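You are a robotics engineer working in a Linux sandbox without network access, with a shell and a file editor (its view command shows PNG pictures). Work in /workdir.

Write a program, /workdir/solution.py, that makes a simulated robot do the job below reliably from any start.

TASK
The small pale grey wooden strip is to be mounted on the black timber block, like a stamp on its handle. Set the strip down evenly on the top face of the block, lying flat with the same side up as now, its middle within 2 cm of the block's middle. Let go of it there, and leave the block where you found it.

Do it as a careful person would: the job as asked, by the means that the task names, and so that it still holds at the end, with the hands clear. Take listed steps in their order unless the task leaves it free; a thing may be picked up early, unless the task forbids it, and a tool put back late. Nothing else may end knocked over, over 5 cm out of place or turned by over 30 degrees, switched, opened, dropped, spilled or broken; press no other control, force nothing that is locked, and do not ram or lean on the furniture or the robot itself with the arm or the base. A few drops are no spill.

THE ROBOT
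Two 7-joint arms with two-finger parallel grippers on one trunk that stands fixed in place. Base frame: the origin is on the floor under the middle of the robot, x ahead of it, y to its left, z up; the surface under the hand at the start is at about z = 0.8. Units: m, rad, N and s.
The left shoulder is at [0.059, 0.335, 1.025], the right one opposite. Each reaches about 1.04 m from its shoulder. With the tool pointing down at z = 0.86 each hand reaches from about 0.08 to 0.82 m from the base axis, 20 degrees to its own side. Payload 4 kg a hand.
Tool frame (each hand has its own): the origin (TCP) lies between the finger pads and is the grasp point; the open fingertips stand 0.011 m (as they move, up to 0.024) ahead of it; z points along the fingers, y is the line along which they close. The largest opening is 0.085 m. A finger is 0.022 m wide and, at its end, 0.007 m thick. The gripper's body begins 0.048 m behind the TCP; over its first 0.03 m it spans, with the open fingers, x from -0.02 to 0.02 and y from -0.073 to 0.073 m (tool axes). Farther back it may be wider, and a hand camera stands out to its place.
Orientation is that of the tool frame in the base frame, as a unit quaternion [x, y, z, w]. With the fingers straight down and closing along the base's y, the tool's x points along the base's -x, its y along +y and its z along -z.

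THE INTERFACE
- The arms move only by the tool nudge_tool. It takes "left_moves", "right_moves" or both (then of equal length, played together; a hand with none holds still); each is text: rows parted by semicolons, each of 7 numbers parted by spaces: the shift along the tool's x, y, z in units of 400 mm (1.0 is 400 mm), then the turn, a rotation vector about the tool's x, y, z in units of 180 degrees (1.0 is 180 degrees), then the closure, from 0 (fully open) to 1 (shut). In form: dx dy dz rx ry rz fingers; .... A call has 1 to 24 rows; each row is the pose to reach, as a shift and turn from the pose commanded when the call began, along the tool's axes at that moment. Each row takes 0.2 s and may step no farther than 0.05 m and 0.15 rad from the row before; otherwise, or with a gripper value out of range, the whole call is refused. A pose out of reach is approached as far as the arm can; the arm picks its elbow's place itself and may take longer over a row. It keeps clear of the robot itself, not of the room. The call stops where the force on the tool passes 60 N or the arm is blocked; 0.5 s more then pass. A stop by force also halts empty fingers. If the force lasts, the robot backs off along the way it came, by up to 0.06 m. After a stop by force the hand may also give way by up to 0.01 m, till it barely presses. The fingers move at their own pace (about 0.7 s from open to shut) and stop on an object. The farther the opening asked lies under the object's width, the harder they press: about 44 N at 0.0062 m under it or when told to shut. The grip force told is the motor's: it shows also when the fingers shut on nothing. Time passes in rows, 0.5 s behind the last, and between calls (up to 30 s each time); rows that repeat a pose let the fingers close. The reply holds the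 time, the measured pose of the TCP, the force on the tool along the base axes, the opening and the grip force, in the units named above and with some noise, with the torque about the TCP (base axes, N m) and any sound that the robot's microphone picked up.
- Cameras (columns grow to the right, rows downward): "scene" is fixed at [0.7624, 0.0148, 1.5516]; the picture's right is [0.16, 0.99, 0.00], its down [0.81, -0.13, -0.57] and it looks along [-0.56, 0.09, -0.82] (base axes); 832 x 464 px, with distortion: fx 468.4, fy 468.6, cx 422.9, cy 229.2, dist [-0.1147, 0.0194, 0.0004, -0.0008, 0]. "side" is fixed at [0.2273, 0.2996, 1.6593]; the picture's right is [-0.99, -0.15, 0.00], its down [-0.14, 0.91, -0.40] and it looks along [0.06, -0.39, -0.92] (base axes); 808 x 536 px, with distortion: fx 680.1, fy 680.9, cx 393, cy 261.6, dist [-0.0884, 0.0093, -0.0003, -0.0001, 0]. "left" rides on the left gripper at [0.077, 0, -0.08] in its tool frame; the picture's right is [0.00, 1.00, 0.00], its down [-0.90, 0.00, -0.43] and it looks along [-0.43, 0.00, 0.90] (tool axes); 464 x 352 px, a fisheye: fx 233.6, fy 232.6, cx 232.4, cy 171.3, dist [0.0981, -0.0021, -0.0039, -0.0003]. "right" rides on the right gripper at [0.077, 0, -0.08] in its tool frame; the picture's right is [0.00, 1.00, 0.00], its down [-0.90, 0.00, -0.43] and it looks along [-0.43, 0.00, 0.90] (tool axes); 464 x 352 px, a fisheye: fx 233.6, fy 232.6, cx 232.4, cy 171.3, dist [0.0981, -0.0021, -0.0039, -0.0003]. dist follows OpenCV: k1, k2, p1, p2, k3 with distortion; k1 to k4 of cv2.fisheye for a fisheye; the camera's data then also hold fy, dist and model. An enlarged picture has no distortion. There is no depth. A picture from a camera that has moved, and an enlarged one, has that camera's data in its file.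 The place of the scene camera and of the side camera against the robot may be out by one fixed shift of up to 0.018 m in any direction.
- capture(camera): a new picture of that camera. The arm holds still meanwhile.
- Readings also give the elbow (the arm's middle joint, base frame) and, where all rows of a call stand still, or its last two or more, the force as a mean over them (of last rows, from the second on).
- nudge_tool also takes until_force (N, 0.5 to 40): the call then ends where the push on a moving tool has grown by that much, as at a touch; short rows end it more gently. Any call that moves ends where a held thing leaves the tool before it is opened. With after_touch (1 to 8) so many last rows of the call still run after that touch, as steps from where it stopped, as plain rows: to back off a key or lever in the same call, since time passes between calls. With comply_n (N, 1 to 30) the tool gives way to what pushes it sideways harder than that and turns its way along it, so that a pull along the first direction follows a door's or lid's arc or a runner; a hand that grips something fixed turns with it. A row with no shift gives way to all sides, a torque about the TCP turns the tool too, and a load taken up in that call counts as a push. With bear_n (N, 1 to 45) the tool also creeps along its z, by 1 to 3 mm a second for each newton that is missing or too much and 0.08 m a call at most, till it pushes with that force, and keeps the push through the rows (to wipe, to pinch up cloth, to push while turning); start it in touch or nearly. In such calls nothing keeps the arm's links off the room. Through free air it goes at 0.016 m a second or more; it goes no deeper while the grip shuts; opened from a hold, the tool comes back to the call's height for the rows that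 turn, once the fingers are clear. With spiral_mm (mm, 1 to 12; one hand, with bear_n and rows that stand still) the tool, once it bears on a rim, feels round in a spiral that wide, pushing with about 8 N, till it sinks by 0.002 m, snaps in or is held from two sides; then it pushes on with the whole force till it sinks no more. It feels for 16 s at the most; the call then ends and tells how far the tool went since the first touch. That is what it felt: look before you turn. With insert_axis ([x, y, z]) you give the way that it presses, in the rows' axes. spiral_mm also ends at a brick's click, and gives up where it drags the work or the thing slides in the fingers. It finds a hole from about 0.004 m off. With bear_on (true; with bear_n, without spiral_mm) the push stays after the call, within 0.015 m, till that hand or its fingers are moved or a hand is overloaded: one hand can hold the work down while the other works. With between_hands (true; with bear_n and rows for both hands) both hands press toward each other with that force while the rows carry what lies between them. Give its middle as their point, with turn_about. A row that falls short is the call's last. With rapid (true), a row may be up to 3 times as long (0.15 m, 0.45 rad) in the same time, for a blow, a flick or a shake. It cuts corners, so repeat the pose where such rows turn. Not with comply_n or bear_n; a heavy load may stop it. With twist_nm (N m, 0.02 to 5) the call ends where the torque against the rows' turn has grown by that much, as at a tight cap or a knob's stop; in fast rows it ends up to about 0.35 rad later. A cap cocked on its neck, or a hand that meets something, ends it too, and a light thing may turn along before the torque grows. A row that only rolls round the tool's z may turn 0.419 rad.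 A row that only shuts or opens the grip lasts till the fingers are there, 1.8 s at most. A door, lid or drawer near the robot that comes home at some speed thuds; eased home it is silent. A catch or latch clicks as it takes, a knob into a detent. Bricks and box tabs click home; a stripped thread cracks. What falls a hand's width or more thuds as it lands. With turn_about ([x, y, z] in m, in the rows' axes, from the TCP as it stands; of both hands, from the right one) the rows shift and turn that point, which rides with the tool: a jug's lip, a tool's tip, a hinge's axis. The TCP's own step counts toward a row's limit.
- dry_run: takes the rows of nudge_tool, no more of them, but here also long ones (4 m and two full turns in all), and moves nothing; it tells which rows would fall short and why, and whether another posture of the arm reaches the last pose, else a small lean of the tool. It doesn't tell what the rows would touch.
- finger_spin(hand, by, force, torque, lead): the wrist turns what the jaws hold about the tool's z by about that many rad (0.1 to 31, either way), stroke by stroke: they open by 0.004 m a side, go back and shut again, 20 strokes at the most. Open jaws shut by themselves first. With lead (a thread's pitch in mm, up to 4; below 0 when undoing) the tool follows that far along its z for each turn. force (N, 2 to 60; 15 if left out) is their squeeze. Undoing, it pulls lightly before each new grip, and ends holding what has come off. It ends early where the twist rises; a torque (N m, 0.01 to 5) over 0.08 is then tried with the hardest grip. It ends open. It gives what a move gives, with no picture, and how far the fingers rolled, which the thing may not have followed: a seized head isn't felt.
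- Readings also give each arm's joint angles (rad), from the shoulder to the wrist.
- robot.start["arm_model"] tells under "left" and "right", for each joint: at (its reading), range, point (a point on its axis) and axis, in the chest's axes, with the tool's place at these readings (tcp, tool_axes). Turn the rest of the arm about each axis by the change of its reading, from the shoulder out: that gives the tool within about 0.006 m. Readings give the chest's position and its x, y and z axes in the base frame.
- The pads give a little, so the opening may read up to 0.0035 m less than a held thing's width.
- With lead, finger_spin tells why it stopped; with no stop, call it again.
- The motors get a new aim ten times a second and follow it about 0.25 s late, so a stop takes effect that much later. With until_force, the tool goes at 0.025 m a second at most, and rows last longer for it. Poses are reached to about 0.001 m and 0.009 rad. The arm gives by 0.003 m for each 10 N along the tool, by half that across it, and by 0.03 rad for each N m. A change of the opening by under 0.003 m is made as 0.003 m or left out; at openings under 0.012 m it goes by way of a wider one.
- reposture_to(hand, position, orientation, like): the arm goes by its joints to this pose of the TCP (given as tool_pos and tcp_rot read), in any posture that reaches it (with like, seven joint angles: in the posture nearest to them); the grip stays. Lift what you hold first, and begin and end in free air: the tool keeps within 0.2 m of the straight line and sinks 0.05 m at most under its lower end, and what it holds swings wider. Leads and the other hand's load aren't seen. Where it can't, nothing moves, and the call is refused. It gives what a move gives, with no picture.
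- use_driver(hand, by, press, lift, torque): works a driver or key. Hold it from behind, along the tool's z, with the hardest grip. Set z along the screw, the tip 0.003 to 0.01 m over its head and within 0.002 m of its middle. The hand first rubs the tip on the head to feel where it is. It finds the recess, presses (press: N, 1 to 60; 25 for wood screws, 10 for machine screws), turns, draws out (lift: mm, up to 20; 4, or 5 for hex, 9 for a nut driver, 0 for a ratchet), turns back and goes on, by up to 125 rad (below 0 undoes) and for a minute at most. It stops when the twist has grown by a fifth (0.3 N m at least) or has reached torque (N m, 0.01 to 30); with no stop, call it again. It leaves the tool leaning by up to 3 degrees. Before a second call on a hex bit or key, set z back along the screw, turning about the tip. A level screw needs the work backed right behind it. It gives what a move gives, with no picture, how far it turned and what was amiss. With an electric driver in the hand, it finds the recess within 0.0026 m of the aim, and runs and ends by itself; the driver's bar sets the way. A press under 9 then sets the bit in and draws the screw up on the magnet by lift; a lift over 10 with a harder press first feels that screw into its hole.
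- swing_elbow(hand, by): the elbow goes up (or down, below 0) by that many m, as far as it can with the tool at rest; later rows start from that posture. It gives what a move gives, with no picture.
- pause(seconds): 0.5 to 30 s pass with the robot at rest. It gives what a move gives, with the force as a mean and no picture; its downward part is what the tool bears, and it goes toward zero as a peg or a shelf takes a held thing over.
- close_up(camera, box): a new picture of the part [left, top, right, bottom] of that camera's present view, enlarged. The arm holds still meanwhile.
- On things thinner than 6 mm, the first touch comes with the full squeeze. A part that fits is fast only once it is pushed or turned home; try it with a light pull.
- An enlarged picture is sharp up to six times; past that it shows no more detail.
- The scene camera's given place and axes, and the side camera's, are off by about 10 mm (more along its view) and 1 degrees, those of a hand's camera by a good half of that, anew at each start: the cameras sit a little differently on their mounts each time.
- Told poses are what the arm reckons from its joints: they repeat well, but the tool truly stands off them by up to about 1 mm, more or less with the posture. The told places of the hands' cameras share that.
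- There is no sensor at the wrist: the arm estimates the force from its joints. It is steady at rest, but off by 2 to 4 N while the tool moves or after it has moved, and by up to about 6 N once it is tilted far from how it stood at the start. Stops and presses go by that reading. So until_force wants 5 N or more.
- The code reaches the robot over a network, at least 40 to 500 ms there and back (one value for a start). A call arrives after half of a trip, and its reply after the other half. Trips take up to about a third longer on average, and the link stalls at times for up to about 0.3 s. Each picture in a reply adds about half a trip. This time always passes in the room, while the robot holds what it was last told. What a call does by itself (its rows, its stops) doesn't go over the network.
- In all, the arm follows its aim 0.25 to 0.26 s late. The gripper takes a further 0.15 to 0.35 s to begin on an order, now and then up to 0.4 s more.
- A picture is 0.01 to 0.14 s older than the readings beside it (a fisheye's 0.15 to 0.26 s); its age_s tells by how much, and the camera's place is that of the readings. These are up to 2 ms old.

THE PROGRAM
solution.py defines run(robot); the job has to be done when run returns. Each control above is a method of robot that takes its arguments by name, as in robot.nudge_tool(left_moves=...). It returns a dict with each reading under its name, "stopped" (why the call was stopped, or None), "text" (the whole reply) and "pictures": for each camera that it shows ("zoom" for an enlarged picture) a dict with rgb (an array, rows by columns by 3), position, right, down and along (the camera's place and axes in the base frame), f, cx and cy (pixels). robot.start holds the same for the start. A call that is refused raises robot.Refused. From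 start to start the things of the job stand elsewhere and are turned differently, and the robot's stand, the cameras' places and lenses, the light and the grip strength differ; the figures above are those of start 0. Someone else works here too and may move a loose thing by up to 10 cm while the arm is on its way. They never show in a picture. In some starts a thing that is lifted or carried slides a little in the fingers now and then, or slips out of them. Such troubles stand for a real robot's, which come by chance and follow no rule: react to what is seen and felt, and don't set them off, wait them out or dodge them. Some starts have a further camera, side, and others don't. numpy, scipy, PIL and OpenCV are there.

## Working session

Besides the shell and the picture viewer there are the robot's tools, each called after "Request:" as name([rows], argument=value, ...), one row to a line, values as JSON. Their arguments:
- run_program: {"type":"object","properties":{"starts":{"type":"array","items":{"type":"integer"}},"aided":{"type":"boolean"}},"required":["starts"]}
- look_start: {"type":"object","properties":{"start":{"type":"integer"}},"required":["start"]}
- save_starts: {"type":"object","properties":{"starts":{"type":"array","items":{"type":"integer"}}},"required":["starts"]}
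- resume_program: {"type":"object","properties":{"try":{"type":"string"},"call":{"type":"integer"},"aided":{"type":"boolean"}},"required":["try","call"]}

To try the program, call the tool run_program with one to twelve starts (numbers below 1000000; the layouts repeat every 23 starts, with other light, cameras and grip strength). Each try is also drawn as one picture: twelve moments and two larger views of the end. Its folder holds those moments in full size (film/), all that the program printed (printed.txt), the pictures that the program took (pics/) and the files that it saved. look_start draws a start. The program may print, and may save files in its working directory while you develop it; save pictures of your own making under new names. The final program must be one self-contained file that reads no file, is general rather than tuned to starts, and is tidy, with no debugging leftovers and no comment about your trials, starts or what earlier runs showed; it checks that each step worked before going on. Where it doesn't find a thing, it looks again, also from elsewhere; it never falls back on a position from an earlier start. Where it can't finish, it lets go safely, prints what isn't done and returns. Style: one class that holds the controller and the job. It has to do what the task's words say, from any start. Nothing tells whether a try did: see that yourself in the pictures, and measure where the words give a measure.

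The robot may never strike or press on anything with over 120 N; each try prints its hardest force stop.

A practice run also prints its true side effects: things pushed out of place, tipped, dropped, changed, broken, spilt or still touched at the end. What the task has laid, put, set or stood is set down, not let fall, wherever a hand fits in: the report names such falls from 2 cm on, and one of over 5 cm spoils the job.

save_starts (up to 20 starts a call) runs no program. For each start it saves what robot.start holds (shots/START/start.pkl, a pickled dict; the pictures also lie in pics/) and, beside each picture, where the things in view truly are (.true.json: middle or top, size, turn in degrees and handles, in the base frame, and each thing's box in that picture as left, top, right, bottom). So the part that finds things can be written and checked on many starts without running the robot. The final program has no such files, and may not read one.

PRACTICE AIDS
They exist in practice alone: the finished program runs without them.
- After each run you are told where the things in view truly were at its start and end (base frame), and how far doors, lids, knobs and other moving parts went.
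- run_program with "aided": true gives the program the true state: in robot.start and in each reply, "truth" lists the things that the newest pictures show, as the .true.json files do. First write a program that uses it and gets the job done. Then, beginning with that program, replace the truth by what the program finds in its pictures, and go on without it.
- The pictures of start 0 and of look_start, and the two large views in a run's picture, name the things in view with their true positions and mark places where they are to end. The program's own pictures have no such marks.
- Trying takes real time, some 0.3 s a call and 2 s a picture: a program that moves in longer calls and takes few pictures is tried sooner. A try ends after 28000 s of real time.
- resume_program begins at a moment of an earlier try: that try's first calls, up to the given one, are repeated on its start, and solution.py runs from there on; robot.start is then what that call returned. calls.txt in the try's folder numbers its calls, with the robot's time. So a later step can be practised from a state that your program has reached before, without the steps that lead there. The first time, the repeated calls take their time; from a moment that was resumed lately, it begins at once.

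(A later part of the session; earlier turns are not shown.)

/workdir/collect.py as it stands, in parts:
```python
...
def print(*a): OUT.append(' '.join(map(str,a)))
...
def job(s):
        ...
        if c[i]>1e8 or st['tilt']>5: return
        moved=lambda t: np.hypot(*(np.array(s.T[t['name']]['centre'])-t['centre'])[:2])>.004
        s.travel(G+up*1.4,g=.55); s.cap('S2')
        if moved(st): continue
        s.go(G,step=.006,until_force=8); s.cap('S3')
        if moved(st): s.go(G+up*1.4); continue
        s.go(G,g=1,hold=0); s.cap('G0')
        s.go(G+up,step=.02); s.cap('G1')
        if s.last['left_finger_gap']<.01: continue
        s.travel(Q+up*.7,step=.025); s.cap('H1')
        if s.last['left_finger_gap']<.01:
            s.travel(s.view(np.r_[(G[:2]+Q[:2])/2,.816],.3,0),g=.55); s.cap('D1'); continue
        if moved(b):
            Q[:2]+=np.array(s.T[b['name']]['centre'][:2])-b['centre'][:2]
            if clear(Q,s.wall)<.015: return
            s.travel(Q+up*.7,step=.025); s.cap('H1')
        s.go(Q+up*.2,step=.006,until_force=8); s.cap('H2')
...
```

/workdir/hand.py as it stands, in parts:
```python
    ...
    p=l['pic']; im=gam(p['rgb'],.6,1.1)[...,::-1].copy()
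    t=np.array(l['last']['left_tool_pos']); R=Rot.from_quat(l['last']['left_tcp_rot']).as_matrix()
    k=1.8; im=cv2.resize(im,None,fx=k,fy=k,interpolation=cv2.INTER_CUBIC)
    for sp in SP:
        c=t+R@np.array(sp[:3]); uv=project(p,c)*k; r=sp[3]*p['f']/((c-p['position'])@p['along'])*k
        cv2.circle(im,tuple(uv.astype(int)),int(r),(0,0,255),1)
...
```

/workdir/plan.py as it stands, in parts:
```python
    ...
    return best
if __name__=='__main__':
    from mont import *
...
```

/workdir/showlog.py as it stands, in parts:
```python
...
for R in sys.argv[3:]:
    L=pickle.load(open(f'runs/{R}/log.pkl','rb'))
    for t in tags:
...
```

View /workdir/v/m.png

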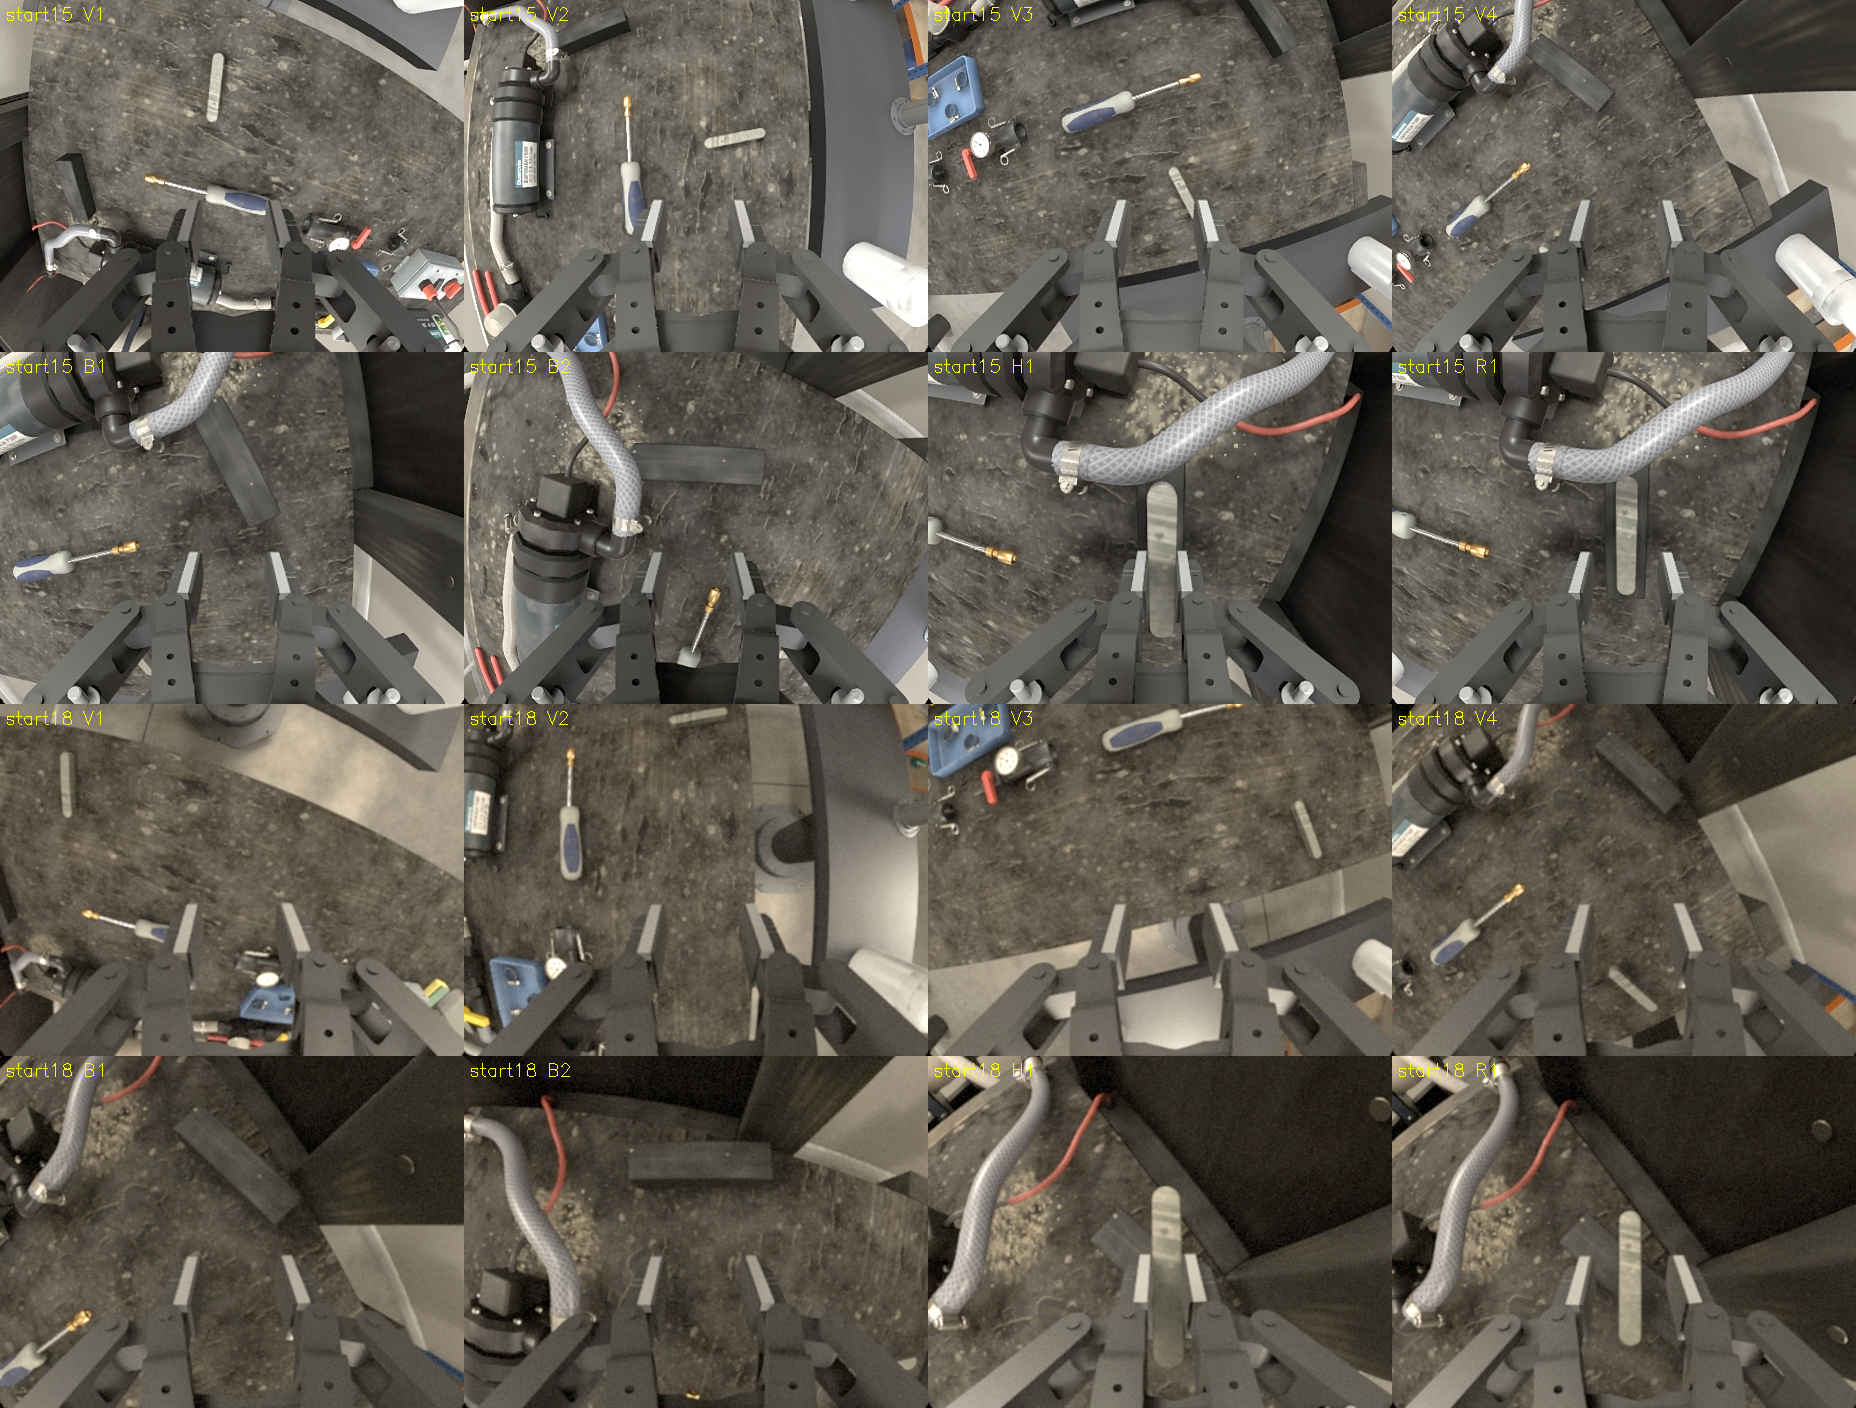

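```bash
cd /workdir; cat > per.py <<'E'
import numpy as np, cv2, pickle, itertools, glob
from scipy.optimize import least_squares
from scipy.spatial.transform import Rotation as Rot
from scipy import ndimage as ndi
def blur(a,s): return cv2.GaussianBlur(a,(0,0),s)
class Per:
    def __init__(s): s.mount=np.zeros(6); s.z=0.8
    def view(s,l):
        v=dict(l['pic']); v['axes']=np.stack([v['right'],v['down'],v['along']],1)
        v['tcp']=np.array(l['last']['left_tool_pos']); v['tool']=Rot.from_quat(l['last']['left_tcp_rot']).as_matrix(); v['gap']=l['last']['left_finger_gap']
        v['log']=np.log(v['rgb'].astype(np.float32)+8); v['tag']=l['tag']; v['truth']={t['name']:t for t in l['truth']}; v['q']=l['q']
        return v
    def camera(s,v,m=None):
        m=s.mount if m is None else m
        return v['position']+v['axes']@m[:3], v['axes']@Rot.from_rotvec(m[3:]).as_matrix()
    def project(s,v,P):
        c,A=s.camera(v); d=(P-c)@A
        r=np.hypot(d[...,0],d[...,1])+1e-9; t=np.minimum(np.arctan2(r,d[...,2]),1.5); k=v['dist']; t2=t*t
        sc=t*(1+t2*(k[0]+t2*(k[1]+t2*(k[2]+t2*k[3]))))/r
        return np.stack([v['f']*d[...,0]*sc+v['cx'],v['fy']*d[...,1]*sc+v['cy']],-1).astype(np.float32)
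    def handmask(s,v,pad=0.002):
        m=np.ones(v['rgb'].shape[:2],np.uint8); g=v['gap']/2
        tip=0.024-0.013*(v['gap']/0.085)**2
        for side in (-1,1):
            for part in ([(.011,g,tip),(.011,g+.008,tip),(.011,g,-.02),(.011,g+.008,-.02)],
                         [(.02,g-.004,-.012),(.02,g+.014,-.012),(.02,.002,-.07),(.02,.024,-.07)],
                         [(.014,g+.004,-.012),(.014,g+.03,-.016),(.014,.072,-.06),(.014,.072,-.085),(.014,0,-.085)],
                         [(.04,0,-.054),(.04,.04,-.054),(.04,0,-.09),(.04,.04,-.09)]):
                P=np.array([(sx*x,side*y,z) for x,y,z in part for sx in (-1,1)])
                uv=s.project(v,v['tcp']+P@v['tool'].T)
                cv2.fillConvexPoly(m,cv2.convexHull(np.round(uv).astype(np.int32)),0)
        return cv2.erode(m,np.ones((7,7),np.uint8))
    def plane(s,c,half,res,z):
        ax=[np.arange(-round(h/res),round(h/res)+1)*res+a for a,h in zip(c,np.broadcast_to(half,2))]
        X,Y=np.meshgrid(*ax,indexing='ij'); return np.stack([X,Y,np.full_like(X,z)],-1)
    def rect(s,v,P,key='log',slant=1.1):
        uv=s.project(v,P); im=cv2.remap(v[key],uv,None,cv2.INTER_LINEAR,borderMode=cv2.BORDER_REPLICATE)
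        ok=cv2.remap(s.handmask(v),uv,None,cv2.INTER_NEAREST)>0
        d=s.camera(v)[0]-P
        return im,ok&(np.hypot(d[...,0],d[...,1])<np.tan(slant)*d[...,2])
    def calibrate(s,views):
        res,h=0.0015,14
        for search in (26,6):
            P=s.plane((.45,.05),(.3,.42),res,s.z); ims=[]
            for v in views:
                im,ok=s.rect(v,P,slant=.9); g=im.mean(2); ims.append((blur(g,1)-blur(g,5),cv2.erode(ok.astype(np.uint8),np.ones((2*h+1,)*2))))
            M=[]; e=h+search
            for a,b in itertools.combinations(range(len(views)),2):
                pa,pb=[],[]
                for i in range(e,P.shape[0]-e,20):
                    for j in range(e,P.shape[1]-e,20):
                        if not(ims[a][1][i,j] and ims[b][1][i,j]): continue
                        r=cv2.matchTemplate(ims[b][0][i-e:i+e+1,j-e:j+e+1],ims[a][0][i-h:i+h+1,j-h:j+h+1],cv2.TM_CCOEFF_NORMED)
                        y,x=np.unravel_index(r.argmax(),r.shape)
                        if r[y,x]<.65 or min(x,y)==0 or max(x,y)==2*search: continue
                        sub=lambda l,m,n:(l-n)/(2*(l-2*m+n))
                        pa.append(P[i,j]); pb.append(P[i,j]+res*np.array([y-search+sub(*r[y-1:y+2,x]),x-search+sub(*r[y,x-1:x+2]),0]))
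                if pa: M.append([(views[k],(np.array(p)-s.camera(views[k])[0])@s.camera(views[k])[1]) for k,p in((a,pa),(b,pb))])
            def hit(v,d,m):
                c,A=s.camera(v,m[:6]); d=d@A.T; return c[:2]+d[:,:2]*((m[6]-c[2])/d[:,2:])
            def res_(m): return np.concatenate([(hit(*a,m)-hit(*b,m)).ravel() for a,b in M]+[(m-[0,0,0,0,0,0,.8])*[.03,.03,.03,.015,.015,.015,.03]])
            m=np.r_[s.mount,s.z]
            for f in (.004,.0007): r=least_squares(res_,m,loss='cauchy',f_scale=f,x_scale=.01); m=r.x
            s.mount,s.z=m[:6],m[6]
        e=np.abs(r.fun[:-7]); return len(e)//2,np.median(e),(e<.001).mean()
def load(R):
    p=Per(); L=pickle.load(open(R+'/log.pkl','rb')); return p,[p.view(l) for l in L]
if __name__=='__main__':
    import time
    for R in sorted(glob.glob('runs/00[5-9]_*')):
        p,V=load(R); U=[v for v in V if v['tag'] in('V1','V2','V3')]
        if len(U)<3: continue
        t=time.time(); r=p.calibrate(U); print(R,np.round(r,4),np.round(p.mount[:3]*1e3,1),np.round(np.degrees(p.mount[3:]),2),round(p.z,4),round(time.time()-t,1))
        U=[v for v in V if v['tag'] in('start','V1','V2','V3','V4','B1','B2','S1')]; r=p.calibrate(U); print(' '*len(R),np.round(r,4),np.round(p.mount[:3]*1e3,1),np.round(np.degrees(p.mount[3:]),2),round(p.z,4))
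E
python3 per.py
```

```text
runs/005_start1 [ 0. nan nan] [ 0.  0. -0.] [ 0. -0.  0.] 0.8 0.3
                [7.840e+02 2.000e-04 8.667e-01] [ 4.1  2.  -0.3] [-0.06  0.44 -0.19] 0.8018
runs/005_start15 [3.560e+02 2.000e-04 8.511e-01] [-1.4 -1.  23.5] [-0.28 -0.59 -0.09] 0.8127 0.4
                 [1.880e+03 2.000e-04 8.878e-01] [  1.    0.2 -19.2] [-0.37 -0.56  0.01] 0.8019
runs/005_start18 [3.680e+02 2.000e-04 8.832e-01] [-3.1  2.2 26. ] [ 0.21 -0.22  1.08] 0.8054 0.4
                 [1.253e+03 3.000e-04 8.767e-01] [-2.7  2.8  4.6] [ 0.2  -0.04  0.56] 0.7984
runs/005_start20 [4.320e+02 1.000e-04 8.866e-01] [ 2.5 -4.   7. ] [ 0.5  -0.14 -0.3 ] 0.8035 0.4
                 [1.740e+03 2.000e-04 8.908e-01] [ 2.8 -4.2 -2.5] [ 0.47 -0.07 -0.56] 0.8008
runs/006_start1 [ 0. nan nan] [-0. -0.  0.] [-0.  0. -0.] 0.8 0.2
                [1.713e+03 3.000e-04 8.806e-01] [ 3.7  1.3 -0.1] [-0.15  0.49 -0.12] 0.8009
runs/006_start11 [2.730e+02 2.000e-04 8.278e-01] [-4.6 -3.6 81.7] [-0.36 -0.4   1.36] 0.8234 0.4
                 [1.852e+03 3.000e-04 8.723e-01] [-0.6 -0.4  5.6] [-0.3  -0.11  0.59] 0.8016
runs/006_start13 [3.800e+02 2.000e-04 8.737e-01] [-1.9  2.3 12.1] [0.51 0.08 0.05] 0.8049 0.4
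                 [2.227e+03 2.000e-04 8.916e-01] [-1.3  2.3 -3.6] [0.41 0.09 0.19] 0.8004
runs/006_start17 [3.100e+02 3.000e-04 8.306e-01] [-1.5 -3.  60. ] [ 0.05 -0.22  1.9 ] 0.8147 0.4
                 [2.007e+03 4.000e-04 7.952e-01] [ 0.  -0.6  8.2] [0.23 0.29 0.41] 0.7997
runs/006_start18 [ 0. nan nan] [0. 0. 0.] [ 0.  0. -0.] 0.8 0.4
                 [1.249e+03 2.000e-04 8.827e-01] [-2.5  2.7  4.7] [ 0.19 -0.06  0.58] 0.7984
runs/006_start20 [4.000e+02 2.000e-04 8.775e-01] [ 1.9 -4.3 15.8] [ 0.52 -0.15 -0.34] 0.8063 0.4
                 [1.765e+03 2.000e-04 8.907e-01] [ 3.  -4.3 -2.7] [ 0.46 -0.09 -0.56] 0.8011
runs/006_start5 [3.690e+02 2.000e-04 8.347e-01] [ 1.4  2.4 13.1] [-0.02  0.11  0.55] 0.8051 0.5
                [1.633e+03 2.000e-04 9.036e-01] [1.6 2.7 1. ] [-0.04  0.2   0.5 ] 0.8016
numpy/_core/fromnumeric.py:3860: RuntimeWarning: Mean of empty slice.
  return _methods._mean(a, axis=axis, dtype=dtype,
numpy/_core/_methods.py:144: RuntimeWarning: invalid value encountered in scalar divide
  ret = ret.dtype.type(ret / rcount)
/workdir/per.py:65: RuntimeWarning: Mean of empty slice.
  e=np.abs(r.fun[:-7]); return len(e)//2,np.median(e),(e<.001).mean()
```

```bash
cd /workdir && ls && cat collect.py && cat per.py && cat mont.py cam.py showlog.py
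```

```text
cam.py
collect.py
hand.py
mont.py
per.py
pics
plan.py
probe_base.py
runs
shots
show.py
showlog.py
solution.py
start0
summ.py
v
wall.py
import numpy as np, pickle
from scipy.spatial.transform import Rotation as Rot
D=np.radians
OUT=[]
def print(*a): OUT.append(' '.join(map(str,a)))
HAND=np.array([(0,.016,.010,.014),(0,-.016,.010,.014),(0,.03,-.028,.018),(0,-.03,-.028,.018),(0,.05,-.07,.018),(0,-.05,-.07,.018),(0,0,-.11,.04),(0,0,-.18,.04),(0,0,-.25,.05),(0,0,-.31,.08),(.085,0,-.095,.025),(.06,.03,-.15,.022),(.06,-.03,-.15,.022),(-.045,0,-.085,.028)])
SH=np.array([.059,.335,1.025])
def axes(q):
    q=np.asarray(q,float); h,t=q[...,3],q[...,4]; ch,sh,ct,st=np.cos(h),np.sin(h),np.cos(t),np.sin(t)
    return np.stack([np.stack([ch*ct,sh*ct,st],-1),np.stack([sh,-ch,0*h],-1),np.stack([ch*st,sh*st,-ct],-1)],-1)
def clear(q,wall):
    c=q[...,None,:3]+np.einsum('...ij,kj->...ki',axes(q),HAND[:,:3])
    dx=wall[0]-c[...,0]; dy=c[...,1]-wall[1]
    return (np.where((dx>0)&(dy>0),np.hypot(dx,dy),np.maximum(dx,dy))-HAND[:,3]).min(-1)
def joints(q):
    R=axes(q); z=R[...,2]; w=q[...,:3]-.31*z-SH; d=np.linalg.norm(w,axis=-1); u=w/d[...,None]
    n=np.array([0,0,1.])-u*u[...,2:]; n/=np.linalg.norm(n,axis=-1,keepdims=True)
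    a=(.421**2-.314**2+d*d)/(2*d); h=np.sqrt(np.maximum(.421**2-a*a,0))
    f=w-a[...,None]*u-h[...,None]*n; f/=np.linalg.norm(f,axis=-1,keepdims=True)
    q6=np.arccos((f*z).sum(-1)); q7=np.arctan2(-(f*R[...,1]).sum(-1),(f*R[...,0]).sum(-1))
    rough=np.arctan2(w[...,1],w[...,0])-q[...,3]
    q7=rough+(q7-rough+np.pi)%(2*np.pi)-np.pi
    return d,q6,q7
def reach(q):
    d,q6,q7=joints(q)
    return (d>.26)&(d<.712)&(q6>.3)&(q6<1.9)&(abs(q7)<3.0)
def grid(*a): return [x.ravel() for x in np.meshgrid(*a,indexing='ij')]
class P:
    def __init__(s,robot):
        s.r=robot; s.last=robot.start; s.grip={'left':0.,'right':0.}; s.log=[]
        s.q={h:np.r_[robot.start[h+'_tool_pos'],-np.pi,0] for h in s.grip}
        s.T={}; s.upd(robot.start); s.wall=np.array([.41,-.15])
        s.log.append(dict(pic=robot.start['pictures']['left'],tag='start',last={k:v for k,v in s.last.items() if k not in('pictures','truth')},truth=robot.start['truth'],q=s.q['left'].copy()))
    def upd(s,r):
        for t in r.get('truth',[]): s.T[t['name']]=t
    def pose(s,h): return np.array(s.last[h+'_tool_pos']),Rot.from_quat(s.last[h+'_tcp_rot']).as_matrix()
    def txt(s,rows): return '; '.join(' '.join('%.5f'%v for v in r) for r in rows)
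    def line(s,pts,step):
        W=[]
        for a,b in zip(pts,pts[1:]):
            n=max(1,int(np.ceil(max(np.linalg.norm((b-a)[:3])/step,np.linalg.norm((b-a)[3:])/0.125))))
            W+=list(np.linspace(a,b,n+1)[1:])
        return np.array(W)
    def go(s,*pts,h='left',g=None,hold=2,step=0.035,**kw):
        if g is not None: s.grip[h]=g
        pts=[s.q[h]]+[np.array(p,float) for p in pts]
        W=list(s.line(pts,step)); W+=[W[-1]]*hold
        while W:
            q,Q=s.pose(h); part,W=W[:22],W[22:]
            rows=[np.r_[Q.T@(a[:3]-q)/0.4,Rot.from_matrix(Q.T@axes(a)).as_rotvec()/np.pi,s.grip[h]] for a in part]
            s.last=s.r.nudge_tool(**{h+'_moves':s.txt(rows)},**kw)
            if s.last['stopped']: break
        q,Q=s.pose(h); t=pts[-1]; s.q[h]=np.r_[q,t[3:]]; s.upd(s.last)
        print('go',h,np.round(t[:3],3),np.round(np.degrees(t[3:])),'err',np.round(q-t[:3],4),round(Rot.from_matrix(Q.T@axes(t)).magnitude(),3),(s.last['stopped'] or '')[:150],s.last['clock'],s.last[h+'_contact_force'],s.last[h+'_finger_gap'],s.last[h+'_grip_force'],s.last[h+'_joint angles'],np.round(joints(t),2),[l for l in s.last['text'].split('\n') if 'sound' in l or 'hear' in l or 'short' in l])
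    def travel(s,b,**kw):
        a=s.q['left']; b=np.array(b,float); need=min(.04,clear(a,s.wall),clear(b,s.wall))-.003
        def inward(q,k):
            v=SH[:2]-q[:2]; return q+np.r_[v/np.linalg.norm(v)*k,0,0,0]
        for ka,kb in sorted(((i,j) for i in (0,.05,.1,.2,-.08) for j in (0,.05,.1,.2,-.08)),key=lambda k:abs(k[0])+abs(k[1])):
            pts=[inward(a,ka),inward(b,kb),b]; W=s.line([a]+pts,.02)
            if clear(W,s.wall).min()>=need and reach(W[2:]).all(): break
        else: print('NO PATH'); pts=[b]
        print('path',ka,kb); s.go(*pts,**kw)
    def cap(s,tag,box=None):
        r=s.r.capture(camera='left') if box is None else s.r.close_up(camera='left',box=[int(b) for b in box])
        s.upd(r)
        s.log.append(dict(pic=list(r['pictures'].values())[0],tag=tag,last={k:v for k,v in s.last.items() if k not in('pictures','truth')},truth=r.get('truth'),q=s.q['left'].copy()))
        print('   ',tag,[(t['name'][:6],t['centre'],t['yaw'],t['tilt']) for t in r['truth'] if t['name'] in('wooden packer','timber offcut')])
    def save(s): open('log.txt','w').write('\n'.join(OUT)); pickle.dump(s.log,open('log.pkl','wb'))
    def park(s):
        p=s.q['right']
        s.go([0.24,p[1],1.08,-np.pi,0],[0.22,min(p[1],-0.40),1.08,-np.pi-.4,0],h='right',hold=0)
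    def view(s,t,dist,want,slant=0):
        az=np.arctan2(t[1]-SH[1],t[0]-SH[0])
        g,pit,look=grid(az+D(np.arange(-120,121,15)),D(np.arange(0,56,5)),D([15,10,5,0]))
        q=np.zeros((len(g),5)); q[:,3]=g; q[:,4]=pit; R=axes(q)
        ray=np.einsum('nij,nj->ni',R,np.stack([-np.sin(look),0*look,np.cos(look)],1))
        q[:,:3]=t-dist*ray-R@np.array([.077,0,-.08])
        c=np.linalg.norm(ray-[0,0,-1],axis=1)+0.4*abs(g-az-want)+0.2*pit+0.5*abs(look-0.2)
        c[(clear(q,s.wall)<.04)|~reach(q)|(q[:,2]<.92)]=99
        return q[c.argmin()]
def run(robot):
    s=P(robot)
    try: job(s)
    finally: s.save()
def job(s):
    s.park()
    s.go([.40,.12,1.06,D(-160),0],g=.55); s.cap('V1')
    s.go([.42,.16,1.06,D(-90),D(25)]); s.cap('V2')
    s.go([.42,.10,1.06,D(-15),D(15)]); s.cap('V3')
    nd=s.T['outlet hose']['centre'] if 'outlet hose' in s.T else np.array(s.T['pump outlet clamp screw']['centre'])+[.113,-.096,0]; s.wall=np.array([nd[0]-.697+.415,nd[1]+.102-.205]); print('wall',s.wall)
    s.travel(s.view(np.r_[s.wall+[.06,.1],.8],.33,0.3)); s.cap('V4')
    b=s.T['timber offcut']
    s.travel(s.view(np.r_[b['centre'][:2],.836],.21,0.6)); s.cap('B1')
    s.travel(s.view(np.r_[b['centre'][:2],.836],.21,-0.6)); s.cap('B2')
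    st=s.T['wooden packer']
    s.travel(s.view(np.r_[st['centre'][:2],.816],.22,0)); s.cap('S1')
    for attempt in range(3):
        b=s.T['timber offcut']; st=s.T['wooden packer']
        mis,k,pit,k2=grid(np.arange(-90,91,3),[-360,-180,0,180],np.arange(0,41,5),[-360,-180,0,180])
        Q=np.zeros((len(mis),5)); Q[:,:3]=np.r_[b['centre'][:2],.863]; Q[:,3]=D(b['yaw']+mis+k); Q[:,4]=D(pit)
        G=Q.copy(); G[:,:3]=np.r_[st['centre'][:2],.827]; G[:,3]=D(st['yaw']%180-78+k2)
        for X in (Q,G):
            X[:,:2]-=axes(X)[:,:2,2]*.018; X[:,2]+=.0235*(np.cos(X[:,4])-1)+.011*np.sin(X[:,4])
        up=np.array([0,0,.05,0,0])
        c=abs(mis)+.4*pit+np.degrees(.02*abs(Q[:,3]+.8)+.02*abs(G[:,3]+.8))
        c[~(reach(Q)&reach(Q+up)&reach(G)&reach(G+up)&(clear(Q,s.wall)>.02)&(clear(G,s.wall)>.02))]=1e9
        i=c.argmin(); Q,G=Q[i],G[i]; print('plan',c[i],mis[i],pit[i],np.degrees([G[3],Q[3]]))
        if c[i]>1e8 or st['tilt']>5: return
        moved=lambda t: np.hypot(*(np.array(s.T[t['name']]['centre'])-t['centre'])[:2])>.004
        s.travel(G+up*1.4,g=.55); s.cap('S2')
        if moved(st): continue
        s.go(G,step=.006,until_force=8); s.cap('S3')
        if moved(st): s.go(G+up*1.4); continue
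        s.go(G,g=1,hold=0); s.cap('G0')
        s.go(G+up,step=.02); s.cap('G1')
        if s.last['left_finger_gap']<.01: continue
        s.travel(Q+up*.7,step=.025); s.cap('H1')
        if s.last['left_finger_gap']<.01:
            s.travel(s.view(np.r_[(G[:2]+Q[:2])/2,.816],.3,0),g=.55); s.cap('D1'); continue
        if moved(b):
            Q[:2]+=np.array(s.T[b['name']]['centre'][:2])-b['centre'][:2]
            if clear(Q,s.wall)<.015: return
            s.travel(Q+up*.7,step=.025); s.cap('H1')
        s.go(Q+up*.2,step=.006,until_force=8); s.cap('H2')
        s.go(Q-up*.15,step=.0015,hold=0,until_force=5); s.cap('H3')
        if not s.last['stopped']: s.go(Q+up); return
        s.go(s.q['left'],g=.55,hold=0); s.cap('R0')
        s.go(Q+up); s.cap('R1')
        s.travel(s.view(np.r_[Q[:2],.836],.21,0)); s.cap('R2')
        return
import numpy as np, cv2, pickle, itertools, glob
from scipy.optimize import least_squares
from scipy.spatial.transform import Rotation as Rot
from scipy import ndimage as ndi
def blur(a,s): return cv2.GaussianBlur(a,(0,0),s)
class Per:
    def __init__(s): s.mount=np.zeros(6); s.z=0.8
    def view(s,l):
        v=dict(l['pic']); v['axes']=np.stack([v['right'],v['down'],v['along']],1)
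        v['tcp']=np.array(l['last']['left_tool_pos']); v['tool']=Rot.from_quat(l['last']['left_tcp_rot']).as_matrix(); v['gap']=l['last']['left_finger_gap']
        v['log']=np.log(v['rgb'].astype(np.float32)+8); v['tag']=l['tag']; v['truth']={t['name']:t for t in l['truth']}; v['q']=l['q']
        return v
    def camera(s,v,m=None):
        m=s.mount if m is None else m
        return v['position']+v['axes']@m[:3], v['axes']@Rot.from_rotvec(m[3:]).as_matrix()
    def project(s,v,P):
        c,A=s.camera(v); d=(P-c)@A
        r=np.hypot(d[...,0],d[...,1])+1e-9; t=np.minimum(np.arctan2(r,d[...,2]),1.5); k=v['dist']; t2=t*t
        sc=t*(1+t2*(k[0]+t2*(k[1]+t2*(k[2]+t2*k[3]))))/r
        return np.stack([v['f']*d[...,0]*sc+v['cx'],v['fy']*d[...,1]*sc+v['cy']],-1).astype(np.float32)
    def handmask(s,v,pad=0.002):
        m=np.ones(v['rgb'].shape[:2],np.uint8); g=v['gap']/2
        tip=0.024-0.013*(v['gap']/0.085)**2
        for side in (-1,1):
            for part in ([(.011,g,tip),(.011,g+.008,tip),(.011,g,-.02),(.011,g+.008,-.02)],
                         [(.02,g-.004,-.012),(.02,g+.014,-.012),(.02,.002,-.07),(.02,.024,-.07)],
                         [(.014,g+.004,-.012),(.014,g+.03,-.016),(.014,.072,-.06),(.014,.072,-.085),(.014,0,-.085)],
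                         [(.04,0,-.054),(.04,.04,-.054),(.04,0,-.09),(.04,.04,-.09)]):
                P=np.array([(sx*x,side*y,z) for x,y,z in part for sx in (-1,1)])
                uv=s.project(v,v['tcp']+P@v['tool'].T)
                cv2.fillConvexPoly(m,cv2.convexHull(np.round(uv).astype(np.int32)),0)
        return cv2.erode(m,np.ones((7,7),np.uint8))
    def plane(s,c,half,res,z):
        ax=[np.arange(-round(h/res),round(h/res)+1)*res+a for a,h in zip(c,np.broadcast_to(half,2))]
        X,Y=np.meshgrid(*ax,indexing='ij'); return np.stack([X,Y,np.full_like(X,z)],-1)
    def rect(s,v,P,key='log',slant=1.1):
        uv=s.project(v,P); im=cv2.remap(v[key],uv,None,cv2.INTER_LINEAR,borderMode=cv2.BORDER_REPLICATE)
        ok=cv2.remap(s.handmask(v),uv,None,cv2.INTER_NEAREST)>0
        d=s.camera(v)[0]-P
        return im,ok&(np.hypot(d[...,0],d[...,1])<np.tan(slant)*d[...,2])
    def calibrate(s,views):
        res,h=0.0015,14
        for search in (26,6):
            P=s.plane((.45,.05),(.3,.42),res,s.z); ims=[]
            for v in views:
                im,ok=s.rect(v,P,slant=.9); g=im.mean(2); ims.append((blur(g,1)-blur(g,5),cv2.erode(ok.astype(np.uint8),np.ones((2*h+1,)*2))))
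            M=[]; e=h+search
            for a,b in itertools.combinations(range(len(views)),2):
                pa,pb=[],[]
                for i in range(e,P.shape[0]-e,20):
                    for j in range(e,P.shape[1]-e,20):
                        if not(ims[a][1][i,j] and ims[b][1][i,j]): continue
                        r=cv2.matchTemplate(ims[b][0][i-e:i+e+1,j-e:j+e+1],ims[a][0][i-h:i+h+1,j-h:j+h+1],cv2.TM_CCOEFF_NORMED)
                        y,x=np.unravel_index(r.argmax(),r.shape)
                        if r[y,x]<.65 or min(x,y)==0 or max(x,y)==2*search: continue
                        sub=lambda l,m,n:(l-n)/(2*(l-2*m+n))
                        pa.append(P[i,j]); pb.append(P[i,j]+res*np.array([y-search+sub(*r[y-1:y+2,x]),x-search+sub(*r[y,x-1:x+2]),0]))
                if pa: M.append([(views[k],(np.array(p)-s.camera(views[k])[0])@s.camera(views[k])[1]) for k,p in((a,pa),(b,pb))])
            def hit(v,d,m):
                c,A=s.camera(v,m[:6]); d=d@A.T; return c[:2]+d[:,:2]*((m[6]-c[2])/d[:,2:])
            def res_(m): return np.concatenate([(hit(*a,m)-hit(*b,m)).ravel() for a,b in M]+[(m-[0,0,0,0,0,0,.8])*[.03,.03,.03,.015,.015,.015,.03]])
            m=np.r_[s.mount,s.z]
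            for f in (.004,.0007): r=least_squares(res_,m,loss='cauchy',f_scale=f,x_scale=.01); m=r.x
            s.mount,s.z=m[:6],m[6]
        e=np.abs(r.fun[:-7]); return len(e)//2,np.median(e),(e<.001).mean()
def load(R):
    p=Per(); L=pickle.load(open(R+'/log.pkl','rb')); return p,[p.view(l) for l in L]
if __name__=='__main__':
    import time
    for R in sorted(glob.glob('runs/00[5-9]_*')):
        p,V=load(R); U=[v for v in V if v['tag'] in('V1','V2','V3')]
        if len(U)<3: continue
        t=time.time(); r=p.calibrate(U); print(R,np.round(r,4),np.round(p.mount[:3]*1e3,1),np.round(np.degrees(p.mount[3:]),2),round(p.z,4),round(time.time()-t,1))
        U=[v for v in V if v['tag'] in('start','V1','V2','V3','V4','B1','B2','S1')]; r=p.calibrate(U); print(' '*len(R),np.round(r,4),np.round(p.mount[:3]*1e3,1),np.round(np.degrees(p.mount[3:]),2),round(p.z,4))
import pickle,json,sys,numpy as np,cv2
def load(s): return pickle.load(open(f'shots/{s}/start.pkl','rb'))
def truth(s,c): return {t['name']:t for t in json.load(open(f'shots/{s}/pics/000_{c}.true.json'))['things']}
def grid(ims,n):
    h=max(i.shape[0] for i in ims); w=max(i.shape[1] for i in ims)
    r=(len(ims)+n-1)//n
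    o=np.zeros((r*h,n*w,3),np.uint8)
    for k,i in enumerate(ims): o[k//n*h:k//n*h+i.shape[0],k%n*w:k%n*w+i.shape[1]]=i
    return o
if __name__=='__main__':
    c=sys.argv[1]; ims=[]
    for s in map(int,sys.argv[3:]):
        im=load(s)['pictures'][c]['rgb'][...,::-1].copy()
        cv2.putText(im,str(s),(5,20),0,.7,(0,255,255),2); ims.append(im)
    cv2.imwrite('v/m.png',grid(ims,int(sys.argv[2])))
OFF={0:(0,0),1:(0,-.05),2:(0,0),3:(0,0),4:(0,0),5:(0,-.05),6:(.05,0),7:(0,-.05),8:(.05,0),9:(0,0),10:(0,-.05),11:(.05,0),12:(0,0),13:(.05,-.05),14:(0,0),15:(.05,-.05),16:(.05,.05),17:(0,-.05),18:(.15,-.15),19:(0,0),20:(0,-.05),21:(0,0),22:(.05,.05)}
def alltruth(s):
    T={}
    for c in load(s)['pictures']: T.update(truth(s,c))
    return T
def corners(t,L,W):
    a=np.radians(t['yaw']); u=np.array([np.cos(a),np.sin(a)]); v=np.array([-u[1],u[0]])
    return np.array([t['centre'][:2]+i*L/2*u+j*W/2*v for i,j in((1,1),(1,-1),(-1,-1),(-1,1))])
import numpy as np,cv2
def project(p,P):
    P=np.asarray(P,float); d=P-np.asarray(p['position'])
    x=d@np.asarray(p['right']); y=d@np.asarray(p['down']); z=d@np.asarray(p['along'])
    k=p.get('dist'); m=p.get('model')
    fy=p.get('fy',p['f'])
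    if m=='fisheye':
        r=np.hypot(x,y)+1e-12; t=np.arctan2(r,z); t2=t*t
        s=t*(1+t2*(k[0]+t2*(k[1]+t2*(k[2]+t2*k[3]))))/r
        u,v=x*s,y*s; ok=t<1.35
    else:
        zz=np.maximum(z,1e-6); u,v=x/zz,y/zz; r2=u*u+v*v; ok=(z>0)&(r2<1.8)
        if k is not None:
            s=1+r2*(k[0]+r2*(k[1]+r2*k[4]))
            u,v=u*s+2*k[2]*u*v+k[3]*(r2+2*u*u), v*s+k[2]*(r2+2*v*v)+2*k[3]*u*v
    return np.stack([np.where(ok,p['f']*u+p['cx'],-1e4),np.where(ok,fy*v+p['cy'],-1e4)],-1)
def ortho(p,z,x0=0.1,x1=0.95,y0=-0.5,y1=0.5,res=0.002):
    xs=np.arange(x1,x0,-res); ys=np.arange(y1,y0,-res)
    X,Y=np.meshgrid(xs,ys,indexing='ij')
    uv=project(p,np.stack([X,Y,np.full_like(X,z)],-1)).astype(np.float32)
    return cv2.remap(p['rgb'],uv[...,0],uv[...,1],cv2.INTER_LINEAR)
def gam(im,g=0.6,k=1.3): return (np.clip((im/255.)**g*k,0,1)*255).astype(np.uint8)
import sys,cv2,pickle,numpy as np
from mont import grid
from cam import gam
tags=sys.argv[2].split(','); ims=[]
for R in sys.argv[3:]:
    L=pickle.load(open(f'runs/{R}/log.pkl','rb'))
    for t in tags:
        for l in L:
            if l['tag']==t:
                im=gam(l['pic']['rgb'],.7,1.15)[...,::-1].copy(); cv2.putText(im,R[4:]+' '+t,(5,20),0,.6,(0,255,255),1); ims.append(im); break
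cv2.imwrite('v/m.png',grid(ims,int(sys.argv[1])))
```

```bash
cd /workdir && ls runs && python showlog.py 4 V1,V2,V3,V4 006_start1 006_start18 006_start13 006_start5 && nproc && free -g
```

```text
003_start0
004_start3
005_start1
005_start15
005_start18
005_start20
006_start1
006_start11
006_start13
006_start17
006_start18
006_start20
006_start21
006_start5
2
               total        used        free      shared  buff/cache   available
Mem:               3           0           3           0           0           3
Swap:              0           0           0
```

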